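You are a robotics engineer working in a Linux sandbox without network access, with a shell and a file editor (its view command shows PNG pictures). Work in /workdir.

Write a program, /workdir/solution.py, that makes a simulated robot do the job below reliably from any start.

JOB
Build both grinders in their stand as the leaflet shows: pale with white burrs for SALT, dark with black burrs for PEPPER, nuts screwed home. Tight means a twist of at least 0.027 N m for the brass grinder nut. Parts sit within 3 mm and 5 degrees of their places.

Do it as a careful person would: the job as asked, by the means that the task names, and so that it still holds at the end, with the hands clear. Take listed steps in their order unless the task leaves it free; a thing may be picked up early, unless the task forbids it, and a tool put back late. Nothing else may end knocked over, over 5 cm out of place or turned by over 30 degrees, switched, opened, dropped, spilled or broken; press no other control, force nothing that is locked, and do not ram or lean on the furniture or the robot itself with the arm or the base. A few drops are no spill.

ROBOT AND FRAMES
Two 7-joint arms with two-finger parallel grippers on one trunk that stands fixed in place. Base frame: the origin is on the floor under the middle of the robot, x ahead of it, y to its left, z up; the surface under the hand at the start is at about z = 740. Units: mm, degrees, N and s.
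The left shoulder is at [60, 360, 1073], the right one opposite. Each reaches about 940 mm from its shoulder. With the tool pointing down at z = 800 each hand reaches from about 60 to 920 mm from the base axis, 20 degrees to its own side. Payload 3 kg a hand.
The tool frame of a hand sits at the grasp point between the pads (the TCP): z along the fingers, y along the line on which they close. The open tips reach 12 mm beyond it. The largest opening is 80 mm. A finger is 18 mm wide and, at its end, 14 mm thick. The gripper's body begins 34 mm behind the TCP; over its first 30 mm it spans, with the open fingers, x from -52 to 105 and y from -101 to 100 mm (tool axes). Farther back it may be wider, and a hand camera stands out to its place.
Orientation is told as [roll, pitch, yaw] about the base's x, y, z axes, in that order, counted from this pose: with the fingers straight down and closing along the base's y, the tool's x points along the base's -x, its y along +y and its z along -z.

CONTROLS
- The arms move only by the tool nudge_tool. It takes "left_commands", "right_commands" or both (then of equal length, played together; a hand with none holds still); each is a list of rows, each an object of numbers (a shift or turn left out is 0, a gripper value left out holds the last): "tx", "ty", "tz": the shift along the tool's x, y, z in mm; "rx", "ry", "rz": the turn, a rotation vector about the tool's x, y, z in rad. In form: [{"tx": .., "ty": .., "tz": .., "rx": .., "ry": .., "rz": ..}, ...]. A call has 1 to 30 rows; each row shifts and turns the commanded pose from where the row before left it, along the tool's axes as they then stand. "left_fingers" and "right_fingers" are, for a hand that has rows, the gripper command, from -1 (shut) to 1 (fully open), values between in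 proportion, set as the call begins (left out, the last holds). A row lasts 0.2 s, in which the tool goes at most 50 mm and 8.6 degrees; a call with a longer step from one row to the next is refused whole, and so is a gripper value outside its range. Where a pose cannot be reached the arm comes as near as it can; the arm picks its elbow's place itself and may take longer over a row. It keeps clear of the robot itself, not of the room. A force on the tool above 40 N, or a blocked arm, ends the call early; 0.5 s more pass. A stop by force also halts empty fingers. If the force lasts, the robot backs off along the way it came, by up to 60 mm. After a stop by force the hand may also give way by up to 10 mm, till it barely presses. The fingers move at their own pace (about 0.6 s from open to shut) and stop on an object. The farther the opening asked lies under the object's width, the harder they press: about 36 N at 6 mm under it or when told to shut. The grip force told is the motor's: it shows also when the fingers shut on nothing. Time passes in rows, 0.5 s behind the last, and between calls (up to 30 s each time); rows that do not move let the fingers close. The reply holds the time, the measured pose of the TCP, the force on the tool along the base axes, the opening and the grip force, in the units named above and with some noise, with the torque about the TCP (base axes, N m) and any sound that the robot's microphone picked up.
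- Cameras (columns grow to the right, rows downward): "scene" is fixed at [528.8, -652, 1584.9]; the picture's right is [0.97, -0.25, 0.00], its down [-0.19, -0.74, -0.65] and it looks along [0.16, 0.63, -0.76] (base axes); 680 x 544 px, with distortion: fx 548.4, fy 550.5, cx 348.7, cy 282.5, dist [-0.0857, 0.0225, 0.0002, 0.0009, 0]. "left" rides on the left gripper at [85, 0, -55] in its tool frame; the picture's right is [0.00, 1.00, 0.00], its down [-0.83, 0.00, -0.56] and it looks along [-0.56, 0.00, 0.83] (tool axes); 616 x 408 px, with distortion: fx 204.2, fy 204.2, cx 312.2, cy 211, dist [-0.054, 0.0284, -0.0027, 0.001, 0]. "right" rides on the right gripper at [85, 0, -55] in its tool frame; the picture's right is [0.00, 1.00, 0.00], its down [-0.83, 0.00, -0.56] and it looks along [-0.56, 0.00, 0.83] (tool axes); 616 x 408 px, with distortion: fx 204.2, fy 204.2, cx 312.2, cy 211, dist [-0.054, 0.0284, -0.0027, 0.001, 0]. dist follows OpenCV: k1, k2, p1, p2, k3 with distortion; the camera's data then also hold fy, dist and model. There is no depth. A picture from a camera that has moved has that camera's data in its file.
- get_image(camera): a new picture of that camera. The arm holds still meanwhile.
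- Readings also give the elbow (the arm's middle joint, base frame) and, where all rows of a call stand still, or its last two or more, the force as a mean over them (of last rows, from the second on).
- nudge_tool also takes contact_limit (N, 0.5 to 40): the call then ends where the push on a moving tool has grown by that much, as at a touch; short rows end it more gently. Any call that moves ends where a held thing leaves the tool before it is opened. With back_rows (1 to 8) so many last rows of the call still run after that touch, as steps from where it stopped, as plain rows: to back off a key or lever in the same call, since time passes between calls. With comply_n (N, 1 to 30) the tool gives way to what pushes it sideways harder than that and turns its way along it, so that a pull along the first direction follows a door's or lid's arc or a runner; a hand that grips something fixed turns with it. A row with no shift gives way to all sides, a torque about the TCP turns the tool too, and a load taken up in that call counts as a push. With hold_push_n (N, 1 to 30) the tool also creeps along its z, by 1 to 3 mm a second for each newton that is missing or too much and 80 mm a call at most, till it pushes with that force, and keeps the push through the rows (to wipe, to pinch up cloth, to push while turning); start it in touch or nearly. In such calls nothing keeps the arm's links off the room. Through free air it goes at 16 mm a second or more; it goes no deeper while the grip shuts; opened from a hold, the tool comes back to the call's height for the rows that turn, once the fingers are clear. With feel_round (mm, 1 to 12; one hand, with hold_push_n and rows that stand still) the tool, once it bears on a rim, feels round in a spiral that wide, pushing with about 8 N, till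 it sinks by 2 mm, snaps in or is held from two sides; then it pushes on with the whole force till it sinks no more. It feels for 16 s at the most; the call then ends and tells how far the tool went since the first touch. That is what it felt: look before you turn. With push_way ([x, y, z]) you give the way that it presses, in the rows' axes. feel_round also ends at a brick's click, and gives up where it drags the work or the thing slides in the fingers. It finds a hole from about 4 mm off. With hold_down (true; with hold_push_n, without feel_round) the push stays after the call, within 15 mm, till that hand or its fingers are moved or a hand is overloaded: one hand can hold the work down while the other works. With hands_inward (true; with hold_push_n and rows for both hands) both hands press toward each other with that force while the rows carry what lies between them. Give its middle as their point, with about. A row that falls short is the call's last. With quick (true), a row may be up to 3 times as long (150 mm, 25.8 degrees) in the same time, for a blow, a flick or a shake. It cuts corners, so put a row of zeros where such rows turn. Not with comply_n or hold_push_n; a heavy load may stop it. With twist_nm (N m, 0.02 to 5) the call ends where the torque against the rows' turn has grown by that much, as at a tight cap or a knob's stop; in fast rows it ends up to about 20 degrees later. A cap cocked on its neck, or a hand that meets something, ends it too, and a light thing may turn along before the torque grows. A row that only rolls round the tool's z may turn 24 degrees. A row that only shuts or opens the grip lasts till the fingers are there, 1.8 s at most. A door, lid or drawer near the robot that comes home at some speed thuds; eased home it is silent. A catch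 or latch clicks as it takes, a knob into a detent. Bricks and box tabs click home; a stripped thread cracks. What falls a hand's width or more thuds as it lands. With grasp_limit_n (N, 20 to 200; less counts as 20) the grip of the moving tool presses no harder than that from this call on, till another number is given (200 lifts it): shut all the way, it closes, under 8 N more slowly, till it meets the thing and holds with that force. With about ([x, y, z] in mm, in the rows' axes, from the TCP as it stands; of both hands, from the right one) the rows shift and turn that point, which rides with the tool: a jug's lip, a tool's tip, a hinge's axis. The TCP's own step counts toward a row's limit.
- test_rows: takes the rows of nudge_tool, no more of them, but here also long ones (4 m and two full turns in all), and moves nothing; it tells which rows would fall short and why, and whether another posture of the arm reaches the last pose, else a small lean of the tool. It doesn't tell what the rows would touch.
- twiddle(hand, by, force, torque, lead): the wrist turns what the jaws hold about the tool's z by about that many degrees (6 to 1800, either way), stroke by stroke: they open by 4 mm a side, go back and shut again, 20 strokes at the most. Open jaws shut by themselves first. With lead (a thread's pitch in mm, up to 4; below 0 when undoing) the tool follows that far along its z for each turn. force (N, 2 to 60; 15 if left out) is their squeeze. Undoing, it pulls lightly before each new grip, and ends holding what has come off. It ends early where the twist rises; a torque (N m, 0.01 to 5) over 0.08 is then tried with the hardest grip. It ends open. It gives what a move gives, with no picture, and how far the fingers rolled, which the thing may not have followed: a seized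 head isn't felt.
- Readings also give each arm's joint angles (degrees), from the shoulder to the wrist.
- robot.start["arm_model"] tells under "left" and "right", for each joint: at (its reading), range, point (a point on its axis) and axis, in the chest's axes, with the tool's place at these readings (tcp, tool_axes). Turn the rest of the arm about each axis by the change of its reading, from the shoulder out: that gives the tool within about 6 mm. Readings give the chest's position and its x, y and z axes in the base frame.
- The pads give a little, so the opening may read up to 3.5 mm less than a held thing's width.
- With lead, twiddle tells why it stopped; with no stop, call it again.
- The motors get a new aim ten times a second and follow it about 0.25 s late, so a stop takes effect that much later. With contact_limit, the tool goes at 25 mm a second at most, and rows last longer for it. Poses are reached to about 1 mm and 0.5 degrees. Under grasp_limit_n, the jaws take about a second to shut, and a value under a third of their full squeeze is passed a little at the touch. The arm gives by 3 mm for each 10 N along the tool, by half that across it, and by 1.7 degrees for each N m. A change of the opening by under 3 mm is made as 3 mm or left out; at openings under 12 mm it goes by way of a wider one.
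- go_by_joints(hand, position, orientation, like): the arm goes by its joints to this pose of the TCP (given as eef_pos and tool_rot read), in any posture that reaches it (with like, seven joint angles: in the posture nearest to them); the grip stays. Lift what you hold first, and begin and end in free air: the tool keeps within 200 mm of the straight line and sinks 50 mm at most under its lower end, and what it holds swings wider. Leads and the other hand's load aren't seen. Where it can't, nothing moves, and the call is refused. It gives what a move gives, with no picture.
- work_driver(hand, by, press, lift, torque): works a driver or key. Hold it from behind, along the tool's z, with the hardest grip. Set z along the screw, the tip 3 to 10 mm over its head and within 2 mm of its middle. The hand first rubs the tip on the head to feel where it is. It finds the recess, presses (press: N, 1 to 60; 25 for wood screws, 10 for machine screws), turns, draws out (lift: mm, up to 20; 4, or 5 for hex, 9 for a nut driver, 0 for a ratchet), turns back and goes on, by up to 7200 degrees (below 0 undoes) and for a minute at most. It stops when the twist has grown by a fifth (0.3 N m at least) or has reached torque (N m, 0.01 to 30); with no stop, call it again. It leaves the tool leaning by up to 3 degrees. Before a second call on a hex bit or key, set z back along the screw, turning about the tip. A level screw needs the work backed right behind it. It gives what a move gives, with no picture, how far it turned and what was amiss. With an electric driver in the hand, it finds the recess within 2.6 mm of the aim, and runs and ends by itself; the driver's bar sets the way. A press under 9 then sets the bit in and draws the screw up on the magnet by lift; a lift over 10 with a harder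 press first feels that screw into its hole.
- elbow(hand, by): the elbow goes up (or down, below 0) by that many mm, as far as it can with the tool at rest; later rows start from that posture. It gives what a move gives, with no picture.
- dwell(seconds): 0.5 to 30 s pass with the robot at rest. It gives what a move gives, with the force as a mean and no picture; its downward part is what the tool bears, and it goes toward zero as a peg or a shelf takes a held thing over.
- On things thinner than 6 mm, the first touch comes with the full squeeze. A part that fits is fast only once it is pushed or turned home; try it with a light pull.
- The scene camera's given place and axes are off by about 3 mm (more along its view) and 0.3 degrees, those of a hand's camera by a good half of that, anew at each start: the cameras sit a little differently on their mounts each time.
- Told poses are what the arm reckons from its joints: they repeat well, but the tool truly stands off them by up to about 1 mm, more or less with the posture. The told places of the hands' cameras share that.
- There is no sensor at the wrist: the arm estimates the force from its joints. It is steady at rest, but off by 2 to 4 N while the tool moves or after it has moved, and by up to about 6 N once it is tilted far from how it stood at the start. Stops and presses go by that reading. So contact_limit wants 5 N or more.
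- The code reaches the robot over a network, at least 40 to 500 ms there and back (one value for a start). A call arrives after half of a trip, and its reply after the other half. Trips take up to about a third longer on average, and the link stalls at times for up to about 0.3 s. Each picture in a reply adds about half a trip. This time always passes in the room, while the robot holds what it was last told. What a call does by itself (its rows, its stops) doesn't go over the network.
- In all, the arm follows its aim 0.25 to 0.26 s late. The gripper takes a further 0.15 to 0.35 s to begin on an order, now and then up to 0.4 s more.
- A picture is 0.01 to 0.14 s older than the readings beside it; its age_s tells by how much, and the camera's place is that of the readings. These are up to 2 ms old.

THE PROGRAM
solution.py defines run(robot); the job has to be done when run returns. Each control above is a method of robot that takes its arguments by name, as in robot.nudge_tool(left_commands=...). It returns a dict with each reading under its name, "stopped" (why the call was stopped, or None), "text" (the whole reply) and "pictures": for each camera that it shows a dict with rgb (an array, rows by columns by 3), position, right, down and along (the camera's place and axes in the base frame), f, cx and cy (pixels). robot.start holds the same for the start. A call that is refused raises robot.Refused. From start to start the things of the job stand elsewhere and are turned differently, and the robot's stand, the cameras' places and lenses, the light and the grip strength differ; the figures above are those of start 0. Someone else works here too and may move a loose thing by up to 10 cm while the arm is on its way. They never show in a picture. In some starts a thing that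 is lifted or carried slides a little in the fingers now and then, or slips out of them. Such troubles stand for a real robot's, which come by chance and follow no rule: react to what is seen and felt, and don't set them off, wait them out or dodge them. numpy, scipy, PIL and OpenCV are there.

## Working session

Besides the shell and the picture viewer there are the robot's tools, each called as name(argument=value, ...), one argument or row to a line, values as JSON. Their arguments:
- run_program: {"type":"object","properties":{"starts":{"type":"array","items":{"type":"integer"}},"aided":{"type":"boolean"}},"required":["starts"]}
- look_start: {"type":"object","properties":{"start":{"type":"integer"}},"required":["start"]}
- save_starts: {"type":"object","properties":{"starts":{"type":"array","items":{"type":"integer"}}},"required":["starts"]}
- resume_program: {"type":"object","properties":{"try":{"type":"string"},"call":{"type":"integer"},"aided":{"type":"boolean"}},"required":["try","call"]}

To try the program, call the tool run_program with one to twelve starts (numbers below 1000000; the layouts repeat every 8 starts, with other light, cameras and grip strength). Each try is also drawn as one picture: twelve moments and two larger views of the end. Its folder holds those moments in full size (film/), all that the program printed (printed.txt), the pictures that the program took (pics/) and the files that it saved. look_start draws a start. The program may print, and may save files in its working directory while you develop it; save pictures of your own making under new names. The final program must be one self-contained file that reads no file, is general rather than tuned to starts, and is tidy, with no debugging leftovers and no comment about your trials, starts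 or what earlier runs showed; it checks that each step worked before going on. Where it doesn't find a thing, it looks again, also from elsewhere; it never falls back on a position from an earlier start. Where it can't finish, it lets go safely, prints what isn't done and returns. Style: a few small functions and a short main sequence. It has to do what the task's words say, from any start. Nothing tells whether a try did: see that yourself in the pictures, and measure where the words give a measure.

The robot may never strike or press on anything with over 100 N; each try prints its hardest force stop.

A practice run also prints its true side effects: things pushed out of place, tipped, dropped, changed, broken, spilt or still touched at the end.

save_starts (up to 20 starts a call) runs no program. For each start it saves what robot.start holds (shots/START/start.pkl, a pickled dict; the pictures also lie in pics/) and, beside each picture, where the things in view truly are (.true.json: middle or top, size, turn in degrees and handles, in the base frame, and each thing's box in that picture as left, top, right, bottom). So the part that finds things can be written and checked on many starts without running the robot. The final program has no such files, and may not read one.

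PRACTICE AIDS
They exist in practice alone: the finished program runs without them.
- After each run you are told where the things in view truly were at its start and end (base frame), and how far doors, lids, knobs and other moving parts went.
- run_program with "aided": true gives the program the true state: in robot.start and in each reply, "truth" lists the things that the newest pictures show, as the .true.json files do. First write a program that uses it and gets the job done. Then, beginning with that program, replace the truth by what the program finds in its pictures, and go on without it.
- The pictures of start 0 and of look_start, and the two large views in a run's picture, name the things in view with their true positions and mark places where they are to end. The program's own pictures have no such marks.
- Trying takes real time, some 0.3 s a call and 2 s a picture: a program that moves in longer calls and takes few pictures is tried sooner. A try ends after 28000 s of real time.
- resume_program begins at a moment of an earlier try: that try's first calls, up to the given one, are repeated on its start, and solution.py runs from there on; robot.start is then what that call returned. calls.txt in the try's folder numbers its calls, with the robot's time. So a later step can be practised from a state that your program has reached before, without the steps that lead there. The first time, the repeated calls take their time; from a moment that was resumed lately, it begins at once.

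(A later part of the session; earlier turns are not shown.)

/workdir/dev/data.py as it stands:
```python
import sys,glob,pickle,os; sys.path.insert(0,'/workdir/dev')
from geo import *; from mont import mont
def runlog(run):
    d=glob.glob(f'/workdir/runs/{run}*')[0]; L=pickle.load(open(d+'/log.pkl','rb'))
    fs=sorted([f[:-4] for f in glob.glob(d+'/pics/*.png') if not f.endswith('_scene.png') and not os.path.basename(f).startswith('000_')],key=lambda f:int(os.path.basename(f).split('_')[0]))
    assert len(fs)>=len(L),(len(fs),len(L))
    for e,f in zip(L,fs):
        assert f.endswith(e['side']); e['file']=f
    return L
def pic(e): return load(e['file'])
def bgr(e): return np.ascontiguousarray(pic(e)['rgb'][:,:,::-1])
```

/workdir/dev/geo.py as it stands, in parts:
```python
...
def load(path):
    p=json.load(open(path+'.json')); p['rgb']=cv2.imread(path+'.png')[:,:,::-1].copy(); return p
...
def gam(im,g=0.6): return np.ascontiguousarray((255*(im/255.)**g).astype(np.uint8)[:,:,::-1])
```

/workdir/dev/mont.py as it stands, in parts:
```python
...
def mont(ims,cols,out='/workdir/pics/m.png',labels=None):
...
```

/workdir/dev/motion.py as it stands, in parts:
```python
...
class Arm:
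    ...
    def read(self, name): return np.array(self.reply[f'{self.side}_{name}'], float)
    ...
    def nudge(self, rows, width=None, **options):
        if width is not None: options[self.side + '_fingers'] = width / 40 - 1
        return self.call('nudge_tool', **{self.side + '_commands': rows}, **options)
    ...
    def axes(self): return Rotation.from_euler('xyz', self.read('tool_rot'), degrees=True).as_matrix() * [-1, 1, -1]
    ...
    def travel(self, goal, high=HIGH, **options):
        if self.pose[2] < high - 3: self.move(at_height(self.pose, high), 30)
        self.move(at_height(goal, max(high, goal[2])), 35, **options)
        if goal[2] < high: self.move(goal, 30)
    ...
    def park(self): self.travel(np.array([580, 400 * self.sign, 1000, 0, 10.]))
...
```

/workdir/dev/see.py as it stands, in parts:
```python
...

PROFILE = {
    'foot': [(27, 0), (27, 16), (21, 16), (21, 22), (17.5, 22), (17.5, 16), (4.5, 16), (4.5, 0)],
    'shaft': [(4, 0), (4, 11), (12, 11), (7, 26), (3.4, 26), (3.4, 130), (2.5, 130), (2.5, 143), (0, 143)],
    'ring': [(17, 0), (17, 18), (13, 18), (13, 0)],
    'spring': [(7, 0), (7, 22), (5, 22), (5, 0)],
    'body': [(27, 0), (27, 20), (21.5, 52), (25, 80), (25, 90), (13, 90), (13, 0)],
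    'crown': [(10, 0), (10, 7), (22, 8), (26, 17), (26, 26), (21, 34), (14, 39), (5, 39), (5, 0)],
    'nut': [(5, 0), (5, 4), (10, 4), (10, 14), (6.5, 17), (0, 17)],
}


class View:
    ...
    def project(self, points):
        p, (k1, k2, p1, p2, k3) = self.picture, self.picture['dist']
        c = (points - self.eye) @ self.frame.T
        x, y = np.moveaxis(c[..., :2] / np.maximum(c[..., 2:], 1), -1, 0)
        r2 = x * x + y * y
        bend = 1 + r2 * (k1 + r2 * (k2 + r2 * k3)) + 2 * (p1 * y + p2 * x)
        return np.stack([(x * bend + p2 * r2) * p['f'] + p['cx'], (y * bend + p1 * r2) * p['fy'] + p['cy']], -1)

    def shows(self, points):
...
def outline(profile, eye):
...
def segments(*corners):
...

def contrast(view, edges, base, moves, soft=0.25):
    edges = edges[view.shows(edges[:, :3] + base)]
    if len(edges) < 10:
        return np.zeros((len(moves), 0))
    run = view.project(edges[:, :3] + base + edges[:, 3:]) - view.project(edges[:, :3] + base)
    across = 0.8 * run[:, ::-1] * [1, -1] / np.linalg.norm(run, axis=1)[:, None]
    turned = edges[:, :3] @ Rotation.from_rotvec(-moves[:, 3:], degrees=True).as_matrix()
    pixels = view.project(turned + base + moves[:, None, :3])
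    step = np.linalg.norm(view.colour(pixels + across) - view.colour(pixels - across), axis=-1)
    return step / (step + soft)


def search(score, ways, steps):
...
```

```bash
cd /workdir && cat >> dev/see.py <<'E'


def pad_edges(view):
    corners = np.array([(8.5, 2, 9.3), (8.5, 9.5, 9.3), (8.5, 9.5, -4.8), (-10.6, 9.5, -4.8), (-10.6, 0, -4.8)])
    corners[:, 1] += view.opening / 2
    return np.vstack([segments(*(corners * [1, side, 1]) @ view.axes.T) for side in (1, -1)])


def calibrate(views):
    def score(moves):
        return np.hstack([contrast(v, pad_edges(v), v.tcp, np.c_[moves[:, :3] @ v.axes.T, moves[:, 3:]], 0.6, False) for v in views]).mean(1)
    return -search(score, 6.4 * np.eye(6)[:3], 8)[0][:3]


def locate(views, profile, base, ways, steps=8, soft=0.25):
    edges = [outline(profile, v.eye - base) for v in views]
    def score(moves):
        return np.hstack([contrast(v, e, base, moves, soft) for v, e in zip(views, edges)]).mean(1)
    move, quality = search(score, ways, steps)
    return base + move[:3], move[3:], quality
E
python3 - <<'E'
s=open('/workdir/dev/see.py').read()
s=s.replace("def contrast(view, edges, base, moves, soft=0.25):\n    edges = edges[view.shows(edges[:, :3] + base)]","def contrast(view, edges, base, moves, soft=0.25, hide=True):\n    if hide: edges = edges[view.shows(edges[:, :3] + base)]")
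open('/workdir/dev/see.py','w').write(s)
E
cat > dev/ds.py <<'E'
import sys; sys.path.insert(0,'/workdir/dev')
from data import *
from see import *
import functools
np.set_printoptions(precision=2,suppress=True,linewidth=200)
NAMES={'foot':['grinder foot']*2,'shaft':['white burr shaft','black burr shaft'],'ring':['white burr ring','black burr ring'],'spring':['grinder spring']*2,'body':['pale grinder body','dark grinder body'],'crown':['pale grinder crown','dark grinder crown'],'nut':['brass grinder nut']*2}
RUNS=['018']+['019_start%d'%k for k in range(1,7)]
MOUNT={'left':np.array([84.4,.5,-55.5]),'right':np.array([84.8,.15,-55.0])}
def mk(e,off):
    p=pic(e); return View(p,np.array(p['position'])-e['axes']@MOUNT[e['side']],e['axes'],e['width'],off)
@functools.cache
def dataset(run):
    L=runlog(run); f=f'/tmp/cal_{run}.pkl'
    if os.path.exists(f): off=pickle.load(open(f,'rb'))
    else:
        off={s:calibrate([mk(e,np.zeros(3)) for e in L if e['tag']=='survey' and e['side']==s]) for s in MOUNT}; pickle.dump(off,open(f,'wb'))
    for e in L: e['off']=off[e['side']]; e['run']=run
    return L
def view(e): return mk(e,e['off'])
def true_base(e,kind=None,i=None,near=None):
    kind=kind or e['kind']; i=e['i'] if i is None else i; near=e['pose'][:2] if near is None else near
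    c=[t for t in e['truth'] if t['name']==NAMES[kind][i]]
    if not c: return None
    t=min(c,key=lambda t:np.linalg.norm(t['centre'][:2]-near))
    return np.r_[t['centre'][:2],t['foot_top_z'][0]]
def overlay(v,P,c=None,half=(90,110),s=2):
    P=P[v.shows(P)]; uv=v.project(P)
    if c is None: c=np.int32(uv.mean(0)) if len(uv) else np.array([312,260])
    im=cv2.warpAffine(gam(v.picture['rgb'],.7),np.float32([[s,0,s*(half[0]-c[0])],[0,s,s*(half[1]-c[1])]]),(2*s*half[0],2*s*half[1]),flags=cv2.INTER_CUBIC)
    for q in (uv-c+half)*s: cv2.circle(im,tuple(np.int32(q.round())),0,(0,255,0),-1)
    return im
XY=np.eye(6)[:2]; XYZ=np.eye(6)[:3]
E
cat > /tmp/c.py <<'E'
import sys; sys.path.insert(0,'/workdir/dev')
from ds import *
from collections import defaultdict
for r in RUNS:
    L=dataset(r)
    print(r,[calibrate([mk(e,np.zeros(3))]) for e in L if e['tag']=='survey'][::2])
R=defaultdict(list)
for r in RUNS:
    for e in dataset(r):
        if e['tag'] in('hover','low','gripped'):
            v=view(e); b=true_base(e)
            if b is None: continue
            p,_,q=locate([v],PROFILE[e['kind']],b+[1.3,-1.7,0],XY*6)
            a=np.radians(e['pose'][3]); d=p-b; d=[d[0]*np.cos(a)+d[1]*np.sin(a),-d[0]*np.sin(a)+d[1]*np.cos(a)]
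            R[e['kind'],e['i'],e['tag']].append([*d,q,((p-v.tcp)@v.axes)[1]])
for k in sorted(R): a=np.array(R[k]); print(k,len(a),'mean',a.mean(0),'sd',a.std(0),'minq %.2f'%a[:,2].min())
E
time python3 /tmp/c.py
```

```text
018 [array([-0.29,  0.14, -0.63]), array([-0.13,  0.05, -0.54]), array([ 0.35,  0.24, -1.46]), array([ 0.22,  0.43, -1.4 ])]
019_start1 [array([-1.4 , -1.08,  2.52]), array([-1.57, -1.06,  2.54]), array([ 1.09, -0.96,  0.63]), array([ 1.02, -0.92,  0.54])]
019_start2 [array([-0.39,  0.33,  2.18]), array([-0.44,  0.39,  2.31]), array([-0.71,  2.14, -2.9 ]), array([-0.73,  2.24, -2.88])]
019_start3 [array([ 1.75, -0.09, -0.75]), array([ 1.82, -0.  , -0.56]), array([-2.1 , -0.39, -0.8 ]), array([-2.  , -0.45, -0.69])]
019_start4 [array([-0.26, -1.09, -1.32]), array([-0.32, -1.06, -1.36]), array([-1.47,  0.54,  2.79]), array([-1.55,  0.62,  2.72])]
019_start5 [array([ 1.21,  0.53, -1.38]), array([ 1.38,  0.49, -1.34]), array([0.64, 1.36, 1.08]), array([0.67, 1.28, 1.24])]
019_start6 [array([-1.24, -1.73,  2.17]), array([-1.37, -1.6 ,  2.11]), array([ 0.27, -2.69, -4.55]), array([ 0.33, -2.77, -4.42])]
('body', 0, 'gripped') 6 mean [-0.53  0.13  0.44 -0.09] sd [0.3  0.28 0.03 0.17] minq 0.39
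('body', 0, 'hover') 6 mean [-1.08  0.4   0.64 -0.42] sd [0.29 0.55 0.02 0.99] minq 0.61
('body', 0, 'low') 6 mean [-0.7   0.26  0.48 -0.54] sd [0.29 0.51 0.02 0.78] minq 0.45
('body', 1, 'gripped') 6 mean [-0.43  0.08  0.42 -0.1 ] sd [0.46 0.35 0.03 0.35] minq 0.36
('body', 1, 'hover') 6 mean [-0.79  0.15  0.54  0.15] sd [0.21 0.45 0.02 0.95] minq 0.52
('body', 1, 'low') 6 mean [-0.45  0.23  0.45 -0.83] sd [0.3  0.17 0.03 1.03] minq 0.41
('crown', 0, 'gripped') 4 mean [-0.09  0.46  0.38 -0.51] sd [0.09 0.26 0.03 0.23] minq 0.32
('crown', 0, 'hover') 4 mean [-0.23  0.55  0.62 -1.08] sd [0.41 0.48 0.01 1.08] minq 0.61
('crown', 0, 'low') 4 mean [-0.01 -0.15  0.43  0.83] sd [0.49 0.47 0.02 0.69] minq 0.40
('crown', 1, 'gripped') 4 mean [-0.72 -0.66  0.33  0.76] sd [0.42 0.77 0.02 0.37] minq 0.31
('crown', 1, 'hover') 4 mean [0.05 0.31 0.5  0.46] sd [0.46 0.39 0.03 0.68] minq 0.46
('crown', 1, 'low') 4 mean [-0.95 -0.16  0.45 -0.39] sd [0.23 0.52 0.01 0.82] minq 0.44
('foot', 0, 'gripped') 7 mean [ 0.17 -0.16  0.44 -0.02] sd [0.34 0.24 0.01 0.13] minq 0.42
('foot', 0, 'hover') 8 mean [-1.6  -0.07  0.48  0.41] sd [0.55 0.58 0.02 1.07] minq 0.46
('foot', 0, 'low') 8 mean [-0.57  0.    0.5   9.26] sd [ 0.31  0.53  0.03 25.69] minq 0.47
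('foot', 1, 'gripped') 7 mean [ 0.04  0.07  0.47 -0.21] sd [0.54 0.43 0.01 0.22] minq 0.45
('foot', 1, 'hover') 7 mean [-0.54  1.19  0.49 -1.38] sd [0.72 0.78 0.02 1.06] minq 0.44
('foot', 1, 'low') 7 mean [-0.13  0.11  0.48  0.51] sd [0.53 0.43 0.02 0.68] minq 0.44
('nut', 0, 'gripped') 2 mean [-1.11  0.15  0.44 -0.01] sd [0.33 0.19 0.01 0.05] minq 0.44
('nut', 0, 'hover') 2 mean [-0.94 -0.12  0.66  0.34] sd [0.06 0.02 0.   0.81] minq 0.66
('nut', 0, 'low') 2 mean [-0.7  -0.3   0.53  0.05] sd [0.22 0.1  0.01 0.21] minq 0.51
('nut', 1, 'gripped') 2 mean [-0.51 -0.13  0.45 -0.07] sd [0.16 0.   0.01 0.05] minq 0.45
('nut', 1, 'hover') 2 mean [-0.88  0.41  0.65  0.76] sd [0.   0.26 0.01 0.3 ] minq 0.64
('nut', 1, 'low') 2 mean [-0.35  0.29  0.51 -0.27] sd [0.04 0.25 0.   0.28] minq 0.51
('ring', 0, 'gripped') 7 mean [-0.56  0.17  0.46 -0.28] sd [0.22 0.32 0.01 0.22] minq 0.45
('ring', 0, 'hover') 9 mean [-0.73  0.45  0.79  3.37] sd [ 0.34  0.49  0.02 11.14] minq 0.77
('ring', 0, 'low') 8 mean [-0.79  0.19  0.61  6.6 ] sd [ 0.46  0.37  0.05 18.4 ] minq 0.49
('ring', 1, 'gripped') 7 mean [-0.42  0.21  0.34 -0.29] sd [0.25 0.58 0.02 0.41] minq 0.29
('ring', 1, 'hover') 7 mean [-0.06  0.21  0.52  0.43] sd [0.94 0.75 0.02 0.91] minq 0.50
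('ring', 1, 'low') 7 mean [-0.32 -0.02  0.42 -0.  ] sd [0.18 0.42 0.02 0.87] minq 0.39
('shaft', 0, 'gripped') 7 mean [-0.02 -0.23  0.47  0.03] sd [0.67 0.49 0.02 0.3 ] minq 0.44
('shaft', 0, 'hover') 7 mean [ 0.52 -0.14  0.48  0.73] sd [0.48 0.54 0.03 1.28] minq 0.44
('shaft', 0, 'low') 7 mean [ 0.32  0.09  0.48 -0.3 ] sd [0.45 0.43 0.02 1.12] minq 0.46
('shaft', 1, 'gripped') 7 mean [ 0.27 -0.12  0.43  0.09] sd [0.48 0.54 0.02 0.23] minq 0.40
('shaft', 1, 'hover') 7 mean [0.23 0.19 0.45 0.27] sd [0.41 0.51 0.02 0.75] minq 0.43
('shaft', 1, 'low') 7 mean [ 0.    0.13  0.43 -0.13] sd [0.47 0.71 0.01 1.02] minq 0.39
('spring', 0, 'gripped') 6 mean [0.63 0.13 0.44 0.12] sd [1.27 0.54 0.03 0.24] minq 0.38
('spring', 0, 'hover') 6 mean [-0.41  0.28  0.6   0.43] sd [0.49 0.44 0.04 0.8 ] minq 0.53
('spring', 0, 'low') 6 mean [-0.31  0.08  0.51 -0.96] sd [0.55 0.36 0.04 0.94] minq 0.44
('spring', 1, 'gripped') 6 mean [ 0.08  0.21  0.44 -0.09] sd [0.25 0.5  0.05 0.17] minq 0.38
('spring', 1, 'hover') 7 mean [ 0.35  0.07  0.59 -0.24] sd [0.8  0.34 0.03 1.23] minq 0.53
('spring', 1, 'low') 7 mean [ 0.02 -0.2   0.5   0.64] sd [0.46 0.31 0.02 0.95] minq 0.48
real	0m14.504s
user	0m13.444s
sys	0m1.382s
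```

```bash
cd /workdir && cat > /tmp/c.py <<'E'
import sys; sys.path.insert(0,'/workdir/dev')
from ds import *
ims=[]
for kind in sys.argv[1:]:
    C=[]
    for r in RUNS:
        for e in dataset(r):
            if e['tag'] not in('low','gripped','entry','seated','stuck','check','side','turn0'): continue
            p=json.load(open(e['file']+'.json'))
            for t in e['truth']:
                if t['name'] in NAMES[kind] and (t['foot_top_z'][0]<748 or kind=='nut' and 0) :
                    b=np.r_[t['centre'][:2],t['foot_top_z'][0]]; d=np.array(t['centre'])-p['position']; uv=project(p,t['centre'])
                    if d@p['along']>0 and 50<uv[0]<566 and 40<uv[1]<250: C.append((np.linalg.norm(d)*(1.3-np.hypot(*d[:2])/np.linalg.norm(d))**.7,e,b))
    C.sort(key=lambda c:c[0]); n=0; used=[]
    for _,e,b in C:
        if (e['run'],e['kind'],e['i']) in used: continue
        used.append((e['run'],e['kind'],e['i']))
        v=view(e); p,_,q=locate([v],PROFILE[kind],b,XY*2,4); P=outline(PROFILE[kind],v.eye-p)[:,:3]+p
        s={'nut':6,'spring':6,'ring':4,'body':2}.get(kind,3)
        ims.append(overlay(v,P,half=(180//s,180//s),s=s)); n+=1
        if n==5: break
mont(ims,5,'/tmp/a.png')
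E
time python3 /tmp/c.py crown nut foot body
```

```text
real	0m1.361s
user	0m1.371s
sys	0m0.079s
```

View /tmp/a.png

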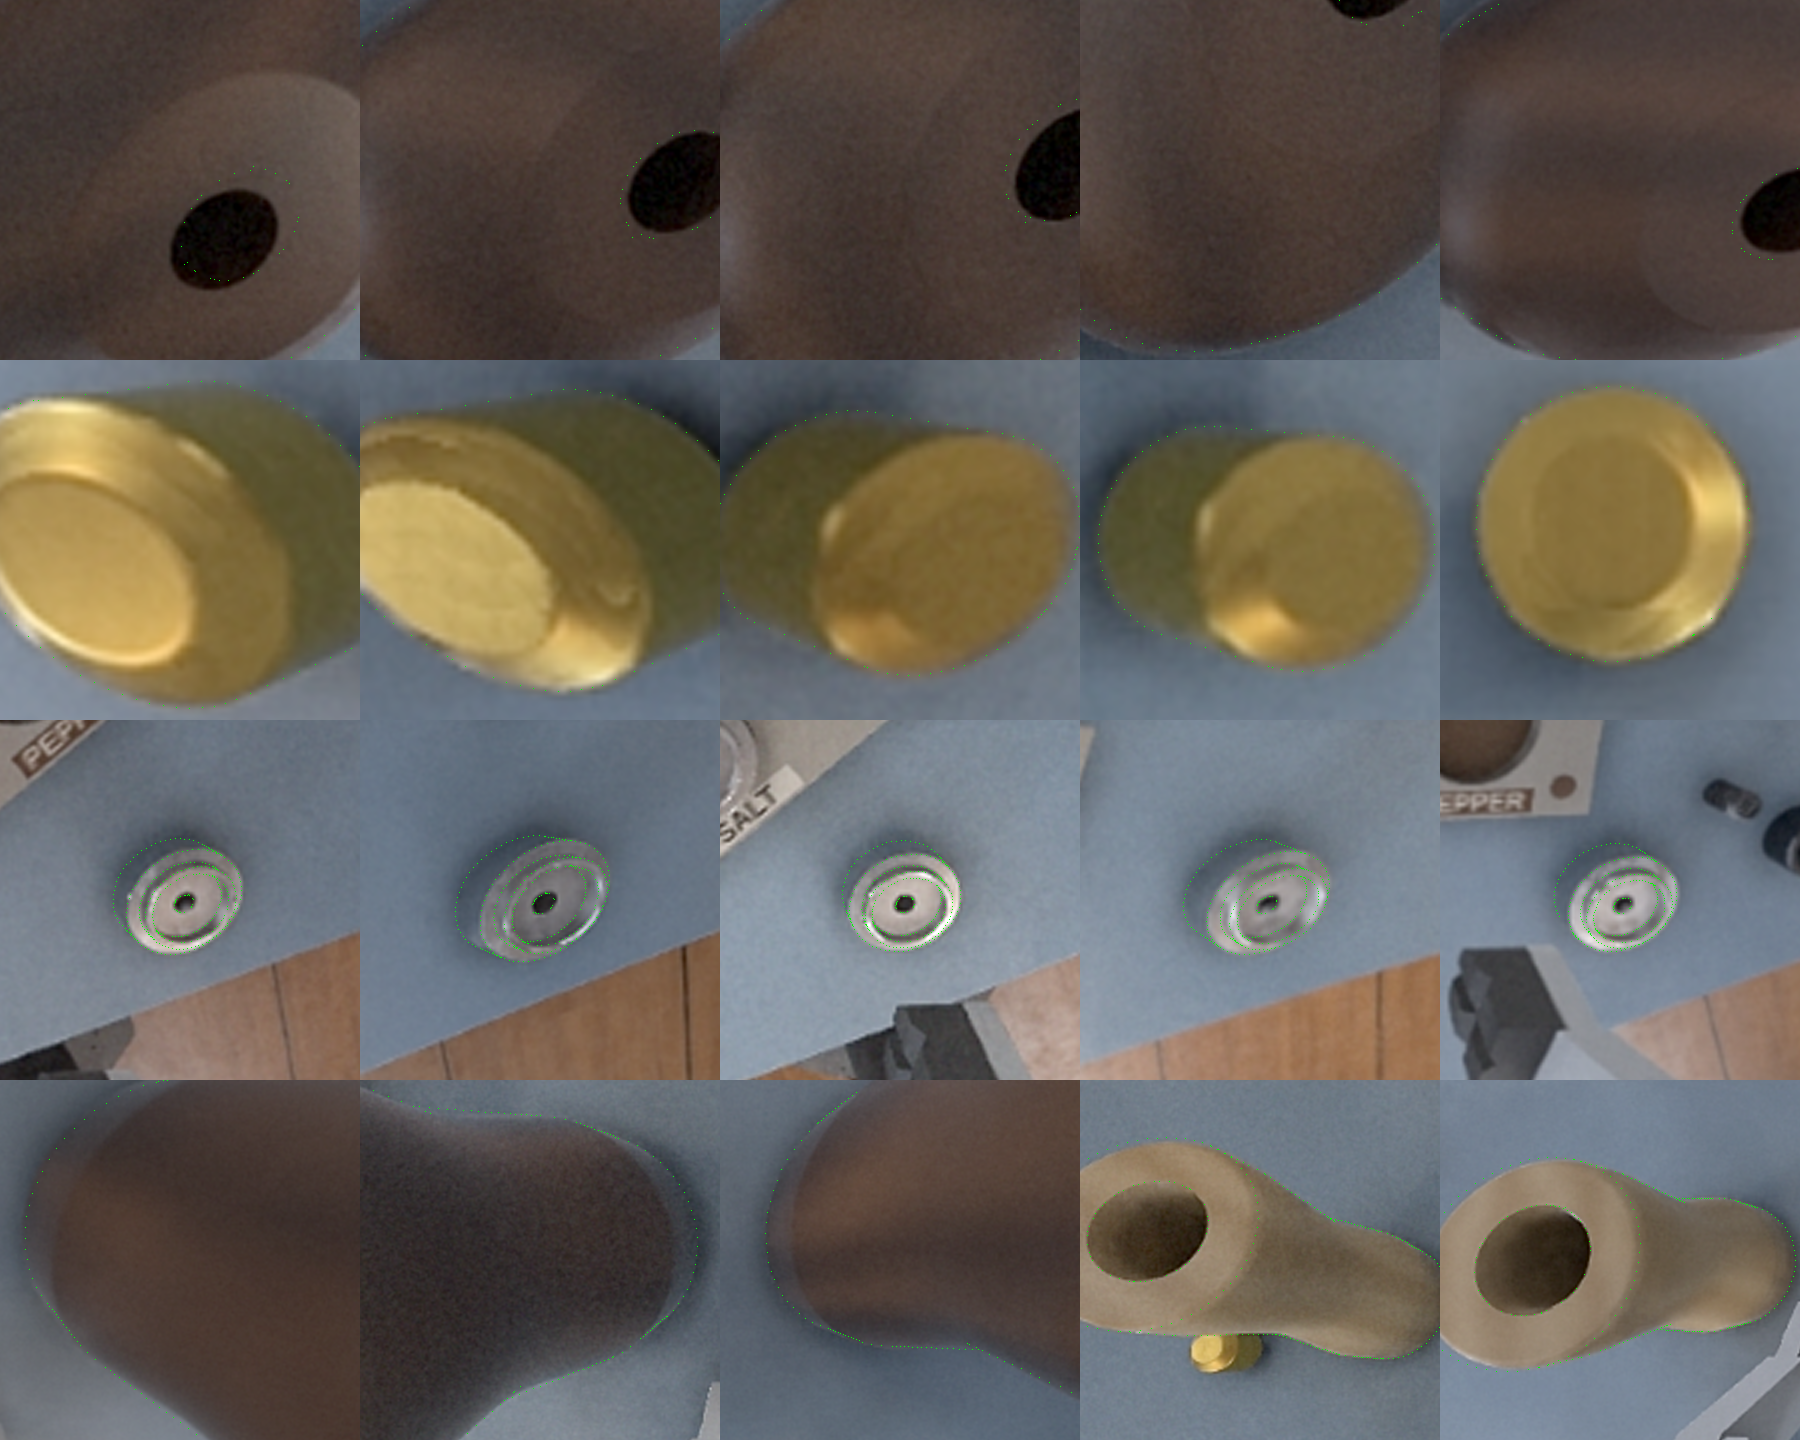

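```bash
cd /workdir && cat > dev/prof.py <<'E'
import sys; sys.path.insert(0,'/workdir/dev')
from ds import *
from collections import defaultdict
kind=sys.argv[1]
FORM={
'foot':(lambda a:[(a[0],0),(a[0],a[1]),(a[2],a[1]),(a[2],a[3]),(a[4],a[3]),(a[4],a[6]),(a[5],a[6]),(a[5],0)],[27,16,21,22,17.5,4.5,16]),
'ring':(lambda a:[(a[0],0),(a[0],a[1]),(a[2],a[1]),(a[2],0)],[17,18,13]),
'spring':(lambda a:[(a[0],0),(a[0],a[1]),(a[2],a[1]),(a[2],0)],[7,22,5]),
'body':(lambda a:[(a[0],0),(a[0],a[1]),(a[2],a[3]),(a[2],a[4]),(a[5],a[6]),(a[7],a[8]),(a[9],a[8]),(a[9],0)],[27,18,21.5,42,58,25,80,24.5,90,13]),
'crown':(lambda a:[(10,0),(10,7),(a[0],7),(a[1],a[2]),(a[1],a[3]),(a[4],a[5]),(a[6],a[7]),(a[8],a[7]),(a[8],0)],[22,26,17,24,21,33,14,39,4.2]),
'nut':(lambda a:[(5,0),(5,a[4]),(a[0],a[4]),(a[0],a[1]),(a[2],a[3]),(0,a[3])],[10,14,6.5,17,4]),
'shaft':(lambda a:[(4,0),(4,a[0]),(a[1],a[0]),(a[2],a[3]),(a[4],a[3]),(a[4],a[5]),(a[6],a[5]),(a[6],a[7]),(0,a[7])],[11,12,7,26,3.4,130,2.5,143]),
}
form,a=FORM[kind]; a=np.array(a,float)
G=defaultdict(list)
for r in RUNS:
    for e in dataset(r):
        if e['tag'] not in('low','gripped','entry','seated','hover','survey'): continue
        p=json.load(open(e['file']+'.json'))
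        for t in e['truth']:
            if t['name'] in NAMES[kind] and t['foot_top_z'][0]<748:
                b=np.r_[t['centre'][:2],t['foot_top_z'][0]]; d=np.array(t['centre'])-p['position']; uv=project(p,t['centre'])
                own=e.get('kind')==kind and np.linalg.norm(b[:2]-e['pose'][:2])<8
                if d@p['along']>0 and (own or 70<uv[0]<546 and 50<uv[1]<240) and np.linalg.norm(d)<(200 if not own else 300): G[r,e['side'],tuple(b)].append((np.linalg.norm(d),e))
G={k:[view(e) for _,e in sorted(g,key=lambda x:x[0])[:5]] for k,g in G.items() if len(g)>=2}
print(kind,len(G),sum(map(len,G.values())))
pos={k:np.array(k[2]) for k in G}
def total(a): return np.mean([contrast(v,outline(form(a),v.eye-pos[k]),pos[k],np.zeros((1,6))).mean() for k in G for v in G[k]])
for it in range(4):
    for k in G: pos[k]=locate(G[k],form(a),pos[k],XY*1.5,3)[0]
    best=total(a); st=.8*.6**it
    for j in range(len(a)):
        for g in (1,-1):
            n=0
            while n<3:
                b=a.copy(); b[j]+=g*st; t=total(b)
                if t>best: a,best=b,t; n+=1
                else: break
            if n: break
    print(a,'%.4f'%best,np.mean([pos[k]-k[2] for k in G],0),flush=True)
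E
export OMP_NUM_THREADS=1 OPENBLAS_NUM_THREADS=1; time (for k in foot ring spring body; do python3 dev/prof.py $k; done > /tmp/p1.txt 2>&1 & for k in crown nut shaft; do python3 dev/prof.py $k; done > /tmp/p2.txt 2>&1; wait); cat /tmp/p1.txt /tmp/p2.txt
```

```text
foot 14 39
[27.  16.  18.6 22.8 18.3  5.3 17.6] 0.5027 [-0.27  0.08  0.  ]
[27.   16.   18.6  22.32 18.78  5.3  17.12] 0.5168 [-0.14 -0.03  0.  ]
[26.71 16.   18.6  22.03 18.78  5.3  16.83] 0.5235 [-0.35 -0.03  0.  ]
[26.88 15.83 18.77 22.03 18.78  5.3  16.83] 0.5281 [-0.43 -0.04  0.  ]
ring 14 42
[16.2 18.  13. ] 0.5228 [-0.46  0.37  0.  ]
[16.68 18.   13.  ] 0.5304 [-0.37  0.33  0.  ]
[16.68 18.   13.29] 0.5365 [-0.44  0.38  0.  ]
[16.51 18.   13.29] 0.5382 [-0.47  0.36  0.  ]
spring 13 51
[ 7. 22.  5.] 0.4947 [-0.03  0.01  0.  ]
[ 7.   22.    5.48] 0.4973 [-0.04  0.02  0.  ]
[ 7.   21.71  5.48] 0.5029 [-0.11 -0.02  0.  ]
[ 7.   21.71  5.48] 0.5053 [-0.15 -0.04  0.  ]
body 12 43
[27.  19.6 21.5 44.4 58.  25.  80.  24.5 90.  13. ] 0.4949 [-0.38  0.08  0.  ]
[27.   18.64 21.5  45.84 57.52 25.   80.   24.5  90.   12.52] 0.5002 [-0.35  0.08  0.  ]
[27.   18.64 21.5  45.84 57.52 25.   80.29 24.5  90.   12.52] 0.5044 [-0.27  0.19  0.  ]
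[27.   18.81 21.5  46.01 57.35 25.   80.29 24.5  90.   12.52] 0.5046 [-0.28  0.19  0.  ]
crown 12 43
[21.2 26.8 18.6 26.4 23.4 32.2 14.  39.   4.2] 0.4462 [-0.3   0.06  0.  ]
[21.2  26.8  18.12 27.36 23.88 32.2  14.48 39.    4.68] 0.5015 [-0.32 -0.2   0.  ]
[20.34 26.8  17.54 27.36 23.88 32.2  14.48 39.    4.68] 0.5095 [-0.33 -0.23  0.  ]
[20.34 26.8  17.72 27.19 23.88 32.03 14.48 39.17  4.51] 0.5128 [-0.37 -0.22  0.  ]
nut 5 21
[10.  14.   6.5 17.   4.8] 0.5251 [-0.26 -0.06  0.  ]
[10.   14.    6.98 17.    4.8 ] 0.5284 [-0.17 -0.08  0.  ]
[10.   13.71  6.98 17.    4.51] 0.5298 [-0.17 -0.07  0.  ]
[10.   13.71  6.81 17.    4.68] 0.5315 [-0.24 -0.07  0.  ]
shaft 15 45
[ 13.4  12.    7.   28.4   3.4 130.    2.5 142.2] 0.4191 [0.2  0.15 0.  ]
[ 14.36  12.     7.    28.4    3.88 130.96   2.98 141.72] 0.4257 [0.35 0.13 0.  ]
[ 14.07  12.     7.29  28.98   3.88 130.96   2.98 141.43] 0.4322 [0.24 0.12 0.  ]
[ 14.07  12.     7.46  29.49   3.88 130.96   2.98 141.6 ] 0.4335 [0.2 0.1 0. ]
real	0m30.295s
user	0m50.915s
sys	0m1.289s
```

```bash
cd /workdir && python3 - <<'E'
import re
s=open('/workdir/dev/see.py').read()
new='''PROFILE = {
    'foot': [(27, 0), (27, 16), (21, 16), (21, 22), (18, 22), (18, 16), (5, 16), (5, 0)],
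    'shaft': [(4, 0), (4, 14), (12, 14), (7.4, 29), (3.8, 29), (3.8, 131), (3, 131), (3, 142), (0, 142)],
    'ring': [(16.6, 0), (16.6, 18), (13.2, 18), (13.2, 0)],
    'spring': [(7, 0), (7, 22), (5.4, 22), (5.4, 0)],
    'body': [(27, 0), (27, 19), (21.5, 46), (21.5, 57), (25, 80), (24.5, 90), (12.5, 90), (12.5, 0)],
    'crown': [(10, 0), (10, 7), (20.5, 7), (26.7, 17.7), (26.7, 27), (23.8, 32), (14.4, 39), (4.5, 39), (4.5, 0)],
    'nut': [(5, 0), (5, 4.5), (10, 4.5), (10, 13.7), (6.8, 17), (0, 17)],
}
'''
s=re.sub(r"PROFILE = \{.*?\n\}\n",new,s,flags=re.S); open('/workdir/dev/see.py','w').write(s)
E
cat > /tmp/c.py <<'E'
import sys; sys.path.insert(0,'/workdir/dev')
from ds import *
ims=[]
for r in RUNS[1:4]:
    for e in dataset(r):
        if e.get('kind')=='foot' and e['tag'] in('target','entry','seated') and e['i']==int(r[-1])%2:
            v=view(e); b=true_base(e); p,_,q=locate([v],PROFILE['foot'],b,XY*3,6); P=outline(PROFILE['foot'],v.eye-p)[:,:3]+p
            ims.append(overlay(v,P[::2],c=np.array([312,240]),half=(100,100),s=3)); print(e['tag'],p-b,q)
mont(ims,3,'/tmp/a.png')
E
time python3 /tmp/c.py
```

```text
target [-0.29  0.18  0.  ] 0.4839054
entry [-0.09 -0.39  0.  ] 0.49250302
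seated [0.18 0.04 0.  ] 0.50578827
target [-0.97 -0.23  0.  ] 0.49073377
entry [-0.98  0.51  0.  ] 0.4586949
seated [0.14 0.   0.  ] 0.48313355
target [-1.33  0.03  0.  ] 0.48440167
entry [-0.44 -0.13  0.  ] 0.45363298
seated [-0.61 -0.71  0.  ] 0.47178826
real	0m0.944s
user	0m1.027s
sys	0m0.106s
```

View /tmp/a.png

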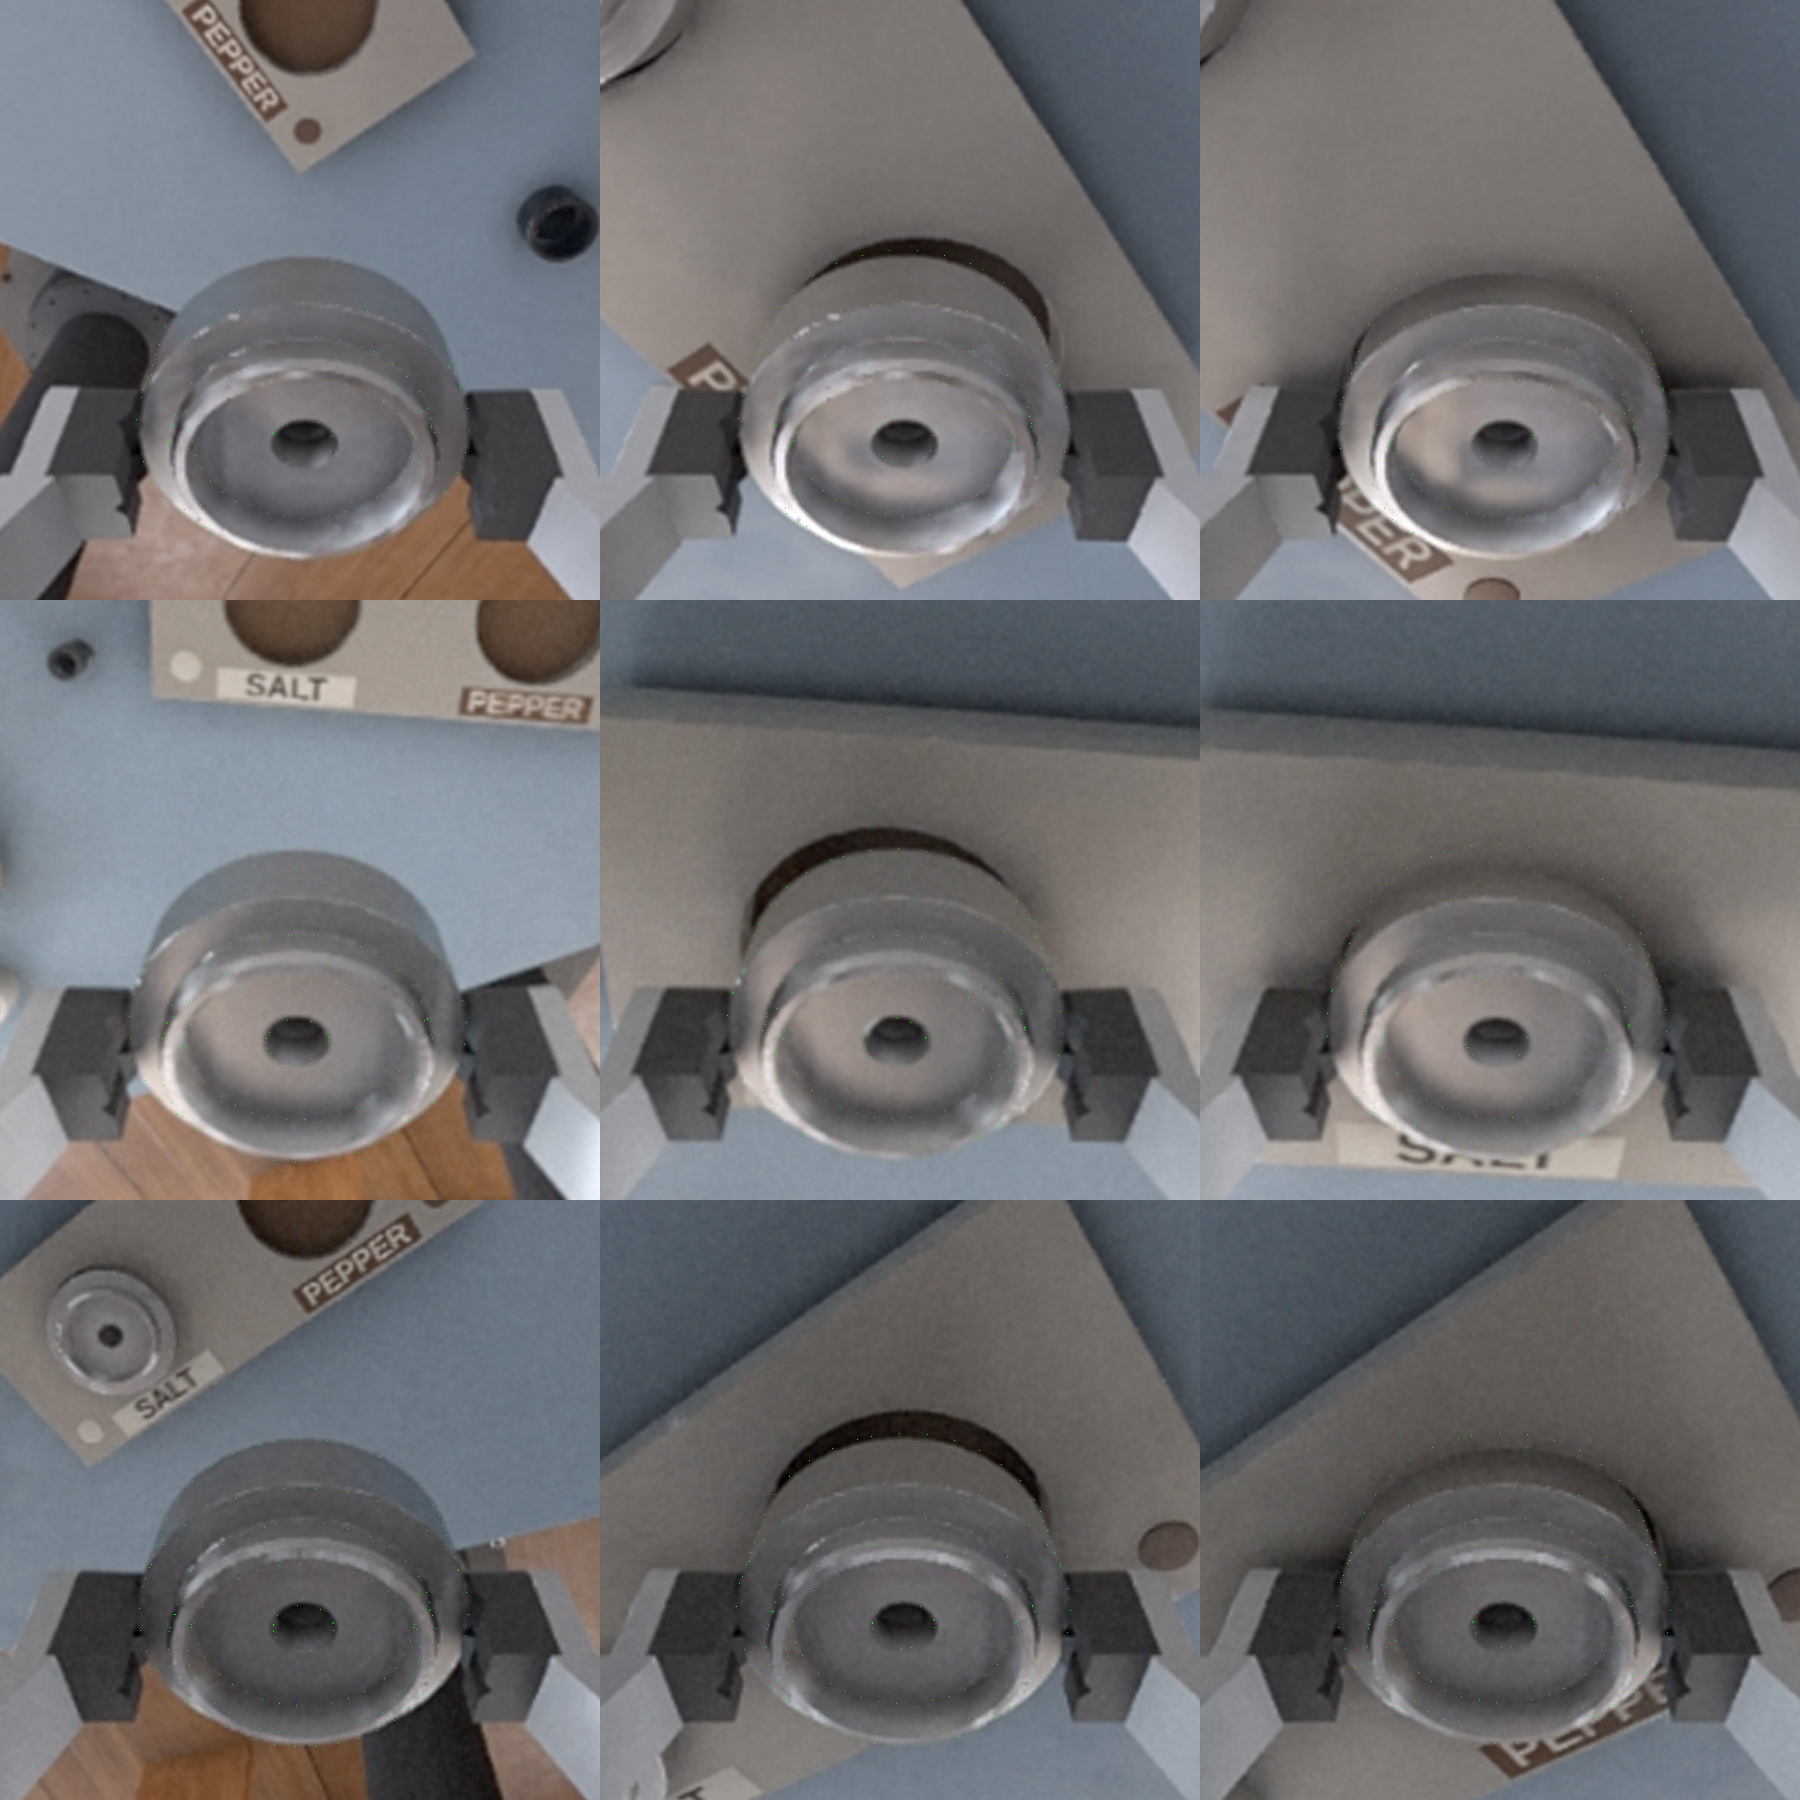

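```bash
cd /workdir && cat > /tmp/c.py <<'E'
import sys; sys.path.insert(0,'/workdir/dev')
from ds import *
def circle(r,z,n=60):
    a=np.linspace(0,2*np.pi,n,endpoint=False); return np.c_[r*np.cos(a),r*np.sin(a),0*a+z,-np.sin(a),np.cos(a),0*a]
def rot(E,yaw): return (E.reshape(-1,3)@Rotation.from_euler('z',yaw,degrees=True).as_matrix().T).reshape(-1,6)
def rect(L,W): return segments((L,W,22),(-L,W,22),(-L,-W,22),(L,-W,22),(L,W,22))
def fit(V,E,b,ways,steps=4):
    m,q=search(lambda m:np.hstack([contrast(v,E,b,m) for v in V]).mean(1),ways,steps); return m,q
for r in RUNS:
    L=dataset(r); 
    for side in('left','right'):
        S=[e for e in L if e['tag']=='survey' and e['side']==side][2:]; V=[view(e) for e in S]
        t=[t for t in S[0]['truth'] if t['name']=='grinder stand'][0]; b=np.r_[t['centre'][:2],740.]; yaw=t['yaw']
        m,q=fit(V,rot(rect(105,44),yaw),b,np.eye(6)[[0,1,5]]*[[3],[3],[2]]); b2=b+m[:3]; y2=yaw+m[5]
        best=max((fit(V,rot(rect(l,w),y2),b2,XY*.5,1)[1],l,w) for l in np.arange(104,106.1,.5) for w in np.arange(43,45.1,.5))
        R=Rotation.from_euler('z',y2,degrees=True).as_matrix(); out=[]
        for g in(-1,1):
            c=b2+R@[48*g,0,0]; rr=max((fit(V,circle(x,22),c,XY*4)[1],x) for x in np.arange(26,29.1,.5))[1]
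            mm,qq=fit(V,circle(rr,22),c,XY*4); out+=[(R.T@(c+mm[:3]-b2))[:2],rr]
        print(r,side,m[[0,1,5]],'%.2f'%q,best[1:],*out)
E
time python3 /tmp/c.py
```

```text
018 left [-1.05  0.82  0.01] 0.64 (np.float64(105.0), np.float64(44.0)) [-50.21   0.18] 27.5 [49.98  0.15] 27.5
018 right [-0.37  0.41  0.03] 0.58 (np.float64(105.0), np.float64(44.5)) [-49.95   0.38] 27.5 [49.92  0.37] 27.5
019_start1 left [-0.27  0.33  0.13] 0.63 (np.float64(105.0), np.float64(44.5)) [-49.97  -0.08] 27.0 [50.14  0.35] 27.5
019_start1 right [ 1.15 -0.59 -0.09] 0.61 (np.float64(105.0), np.float64(43.5)) [-50.03  -0.18] 27.5 [49.92 -0.03] 27.5
019_start2 left [-0.94  0.66  0.06] 0.61 (np.float64(105.0), np.float64(44.5)) [-50.12   0.2 ] 27.0 [50.21  0.1 ] 27.5
019_start2 right [0.52 1.5  0.14] 0.59 (np.float64(105.0), np.float64(44.0)) [-50.01  -0.22] 27.5 [50.51  0.2 ] 27.0
019_start3 left [ 1.    0.46 -0.12] 0.64 (np.float64(105.0), np.float64(44.0)) [-50.35  -0.05] 27.5 [50.04 -0.19] 27.5
019_start3 right [ 0.03  0.78 -0.26] 0.62 (np.float64(105.0), np.float64(44.5)) [-50.15   0.02] 27.5 [50.   -0.06] 27.0
019_start4 left [-0.34  0.64 -0.48] 0.60 (np.float64(105.0), np.float64(44.5)) [-49.81   0.14] 27.5 [50.33  0.24] 27.5
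019_start4 right [-0.13  0.12 -0.36] 0.65 (np.float64(105.0), np.float64(44.0)) [-50.08  -0.22] 27.5 [49.84 -0.05] 27.0
019_start5 left [ 0.38  0.83 -0.09] 0.65 (np.float64(105.0), np.float64(44.0)) [-50.    -0.01] 27.5 [49.7  -0.07] 27.5
019_start5 right [ 0.27  0.29 -0.16] 0.61 (np.float64(105.0), np.float64(44.0)) [-49.85  -0.09] 27.5 [49.88  0.14] 27.0
019_start6 left [-0.15  0.59 -0.29] 0.56 (np.float64(105.5), np.float64(44.5)) [-49.92  -0.32] 27.0 [50.4   0.39] 27.0
019_start6 right [0.64 0.75 0.02] 0.57 (np.float64(105.0), np.float64(44.5)) [-50.14   0.17] 27.5 [49.87  0.04] 27.0
real	0m5.643s
user	0m5.627s
sys	0m0.088s
```

```bash
cd /workdir && cat > dev/surv.py <<'E'
LOG=[]
def look(arm,tag,**meta):
    r=arm.robot.get_image(camera=arm.side)
    LOG.append(dict(tag=tag,side=arm.side,truth=r['truth'],pose=arm.pose,axes=arm.axes,width=float(arm.read('grip_width')),t=arm.reply['t'],**meta))
    pickle.dump(LOG,open('log.pkl','wb'))
def run(robot):
    arms=[Arm(robot,'left'),Arm(robot,'right')]
    arms[1].park()
    for a in arms:
        a.nudge([{}])
        for x,y in ((610,110),(725,110),(830,110),(840,340),(725,340),(610,340)):
            a.travel(np.array([x,y*a.sign,950,0,22.])); look(a,'survey')
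        a.park()
    print(a.reply['t'])
E
cat dev/motion.py dev/surv.py > solution.py
```

```text
(no output)
```

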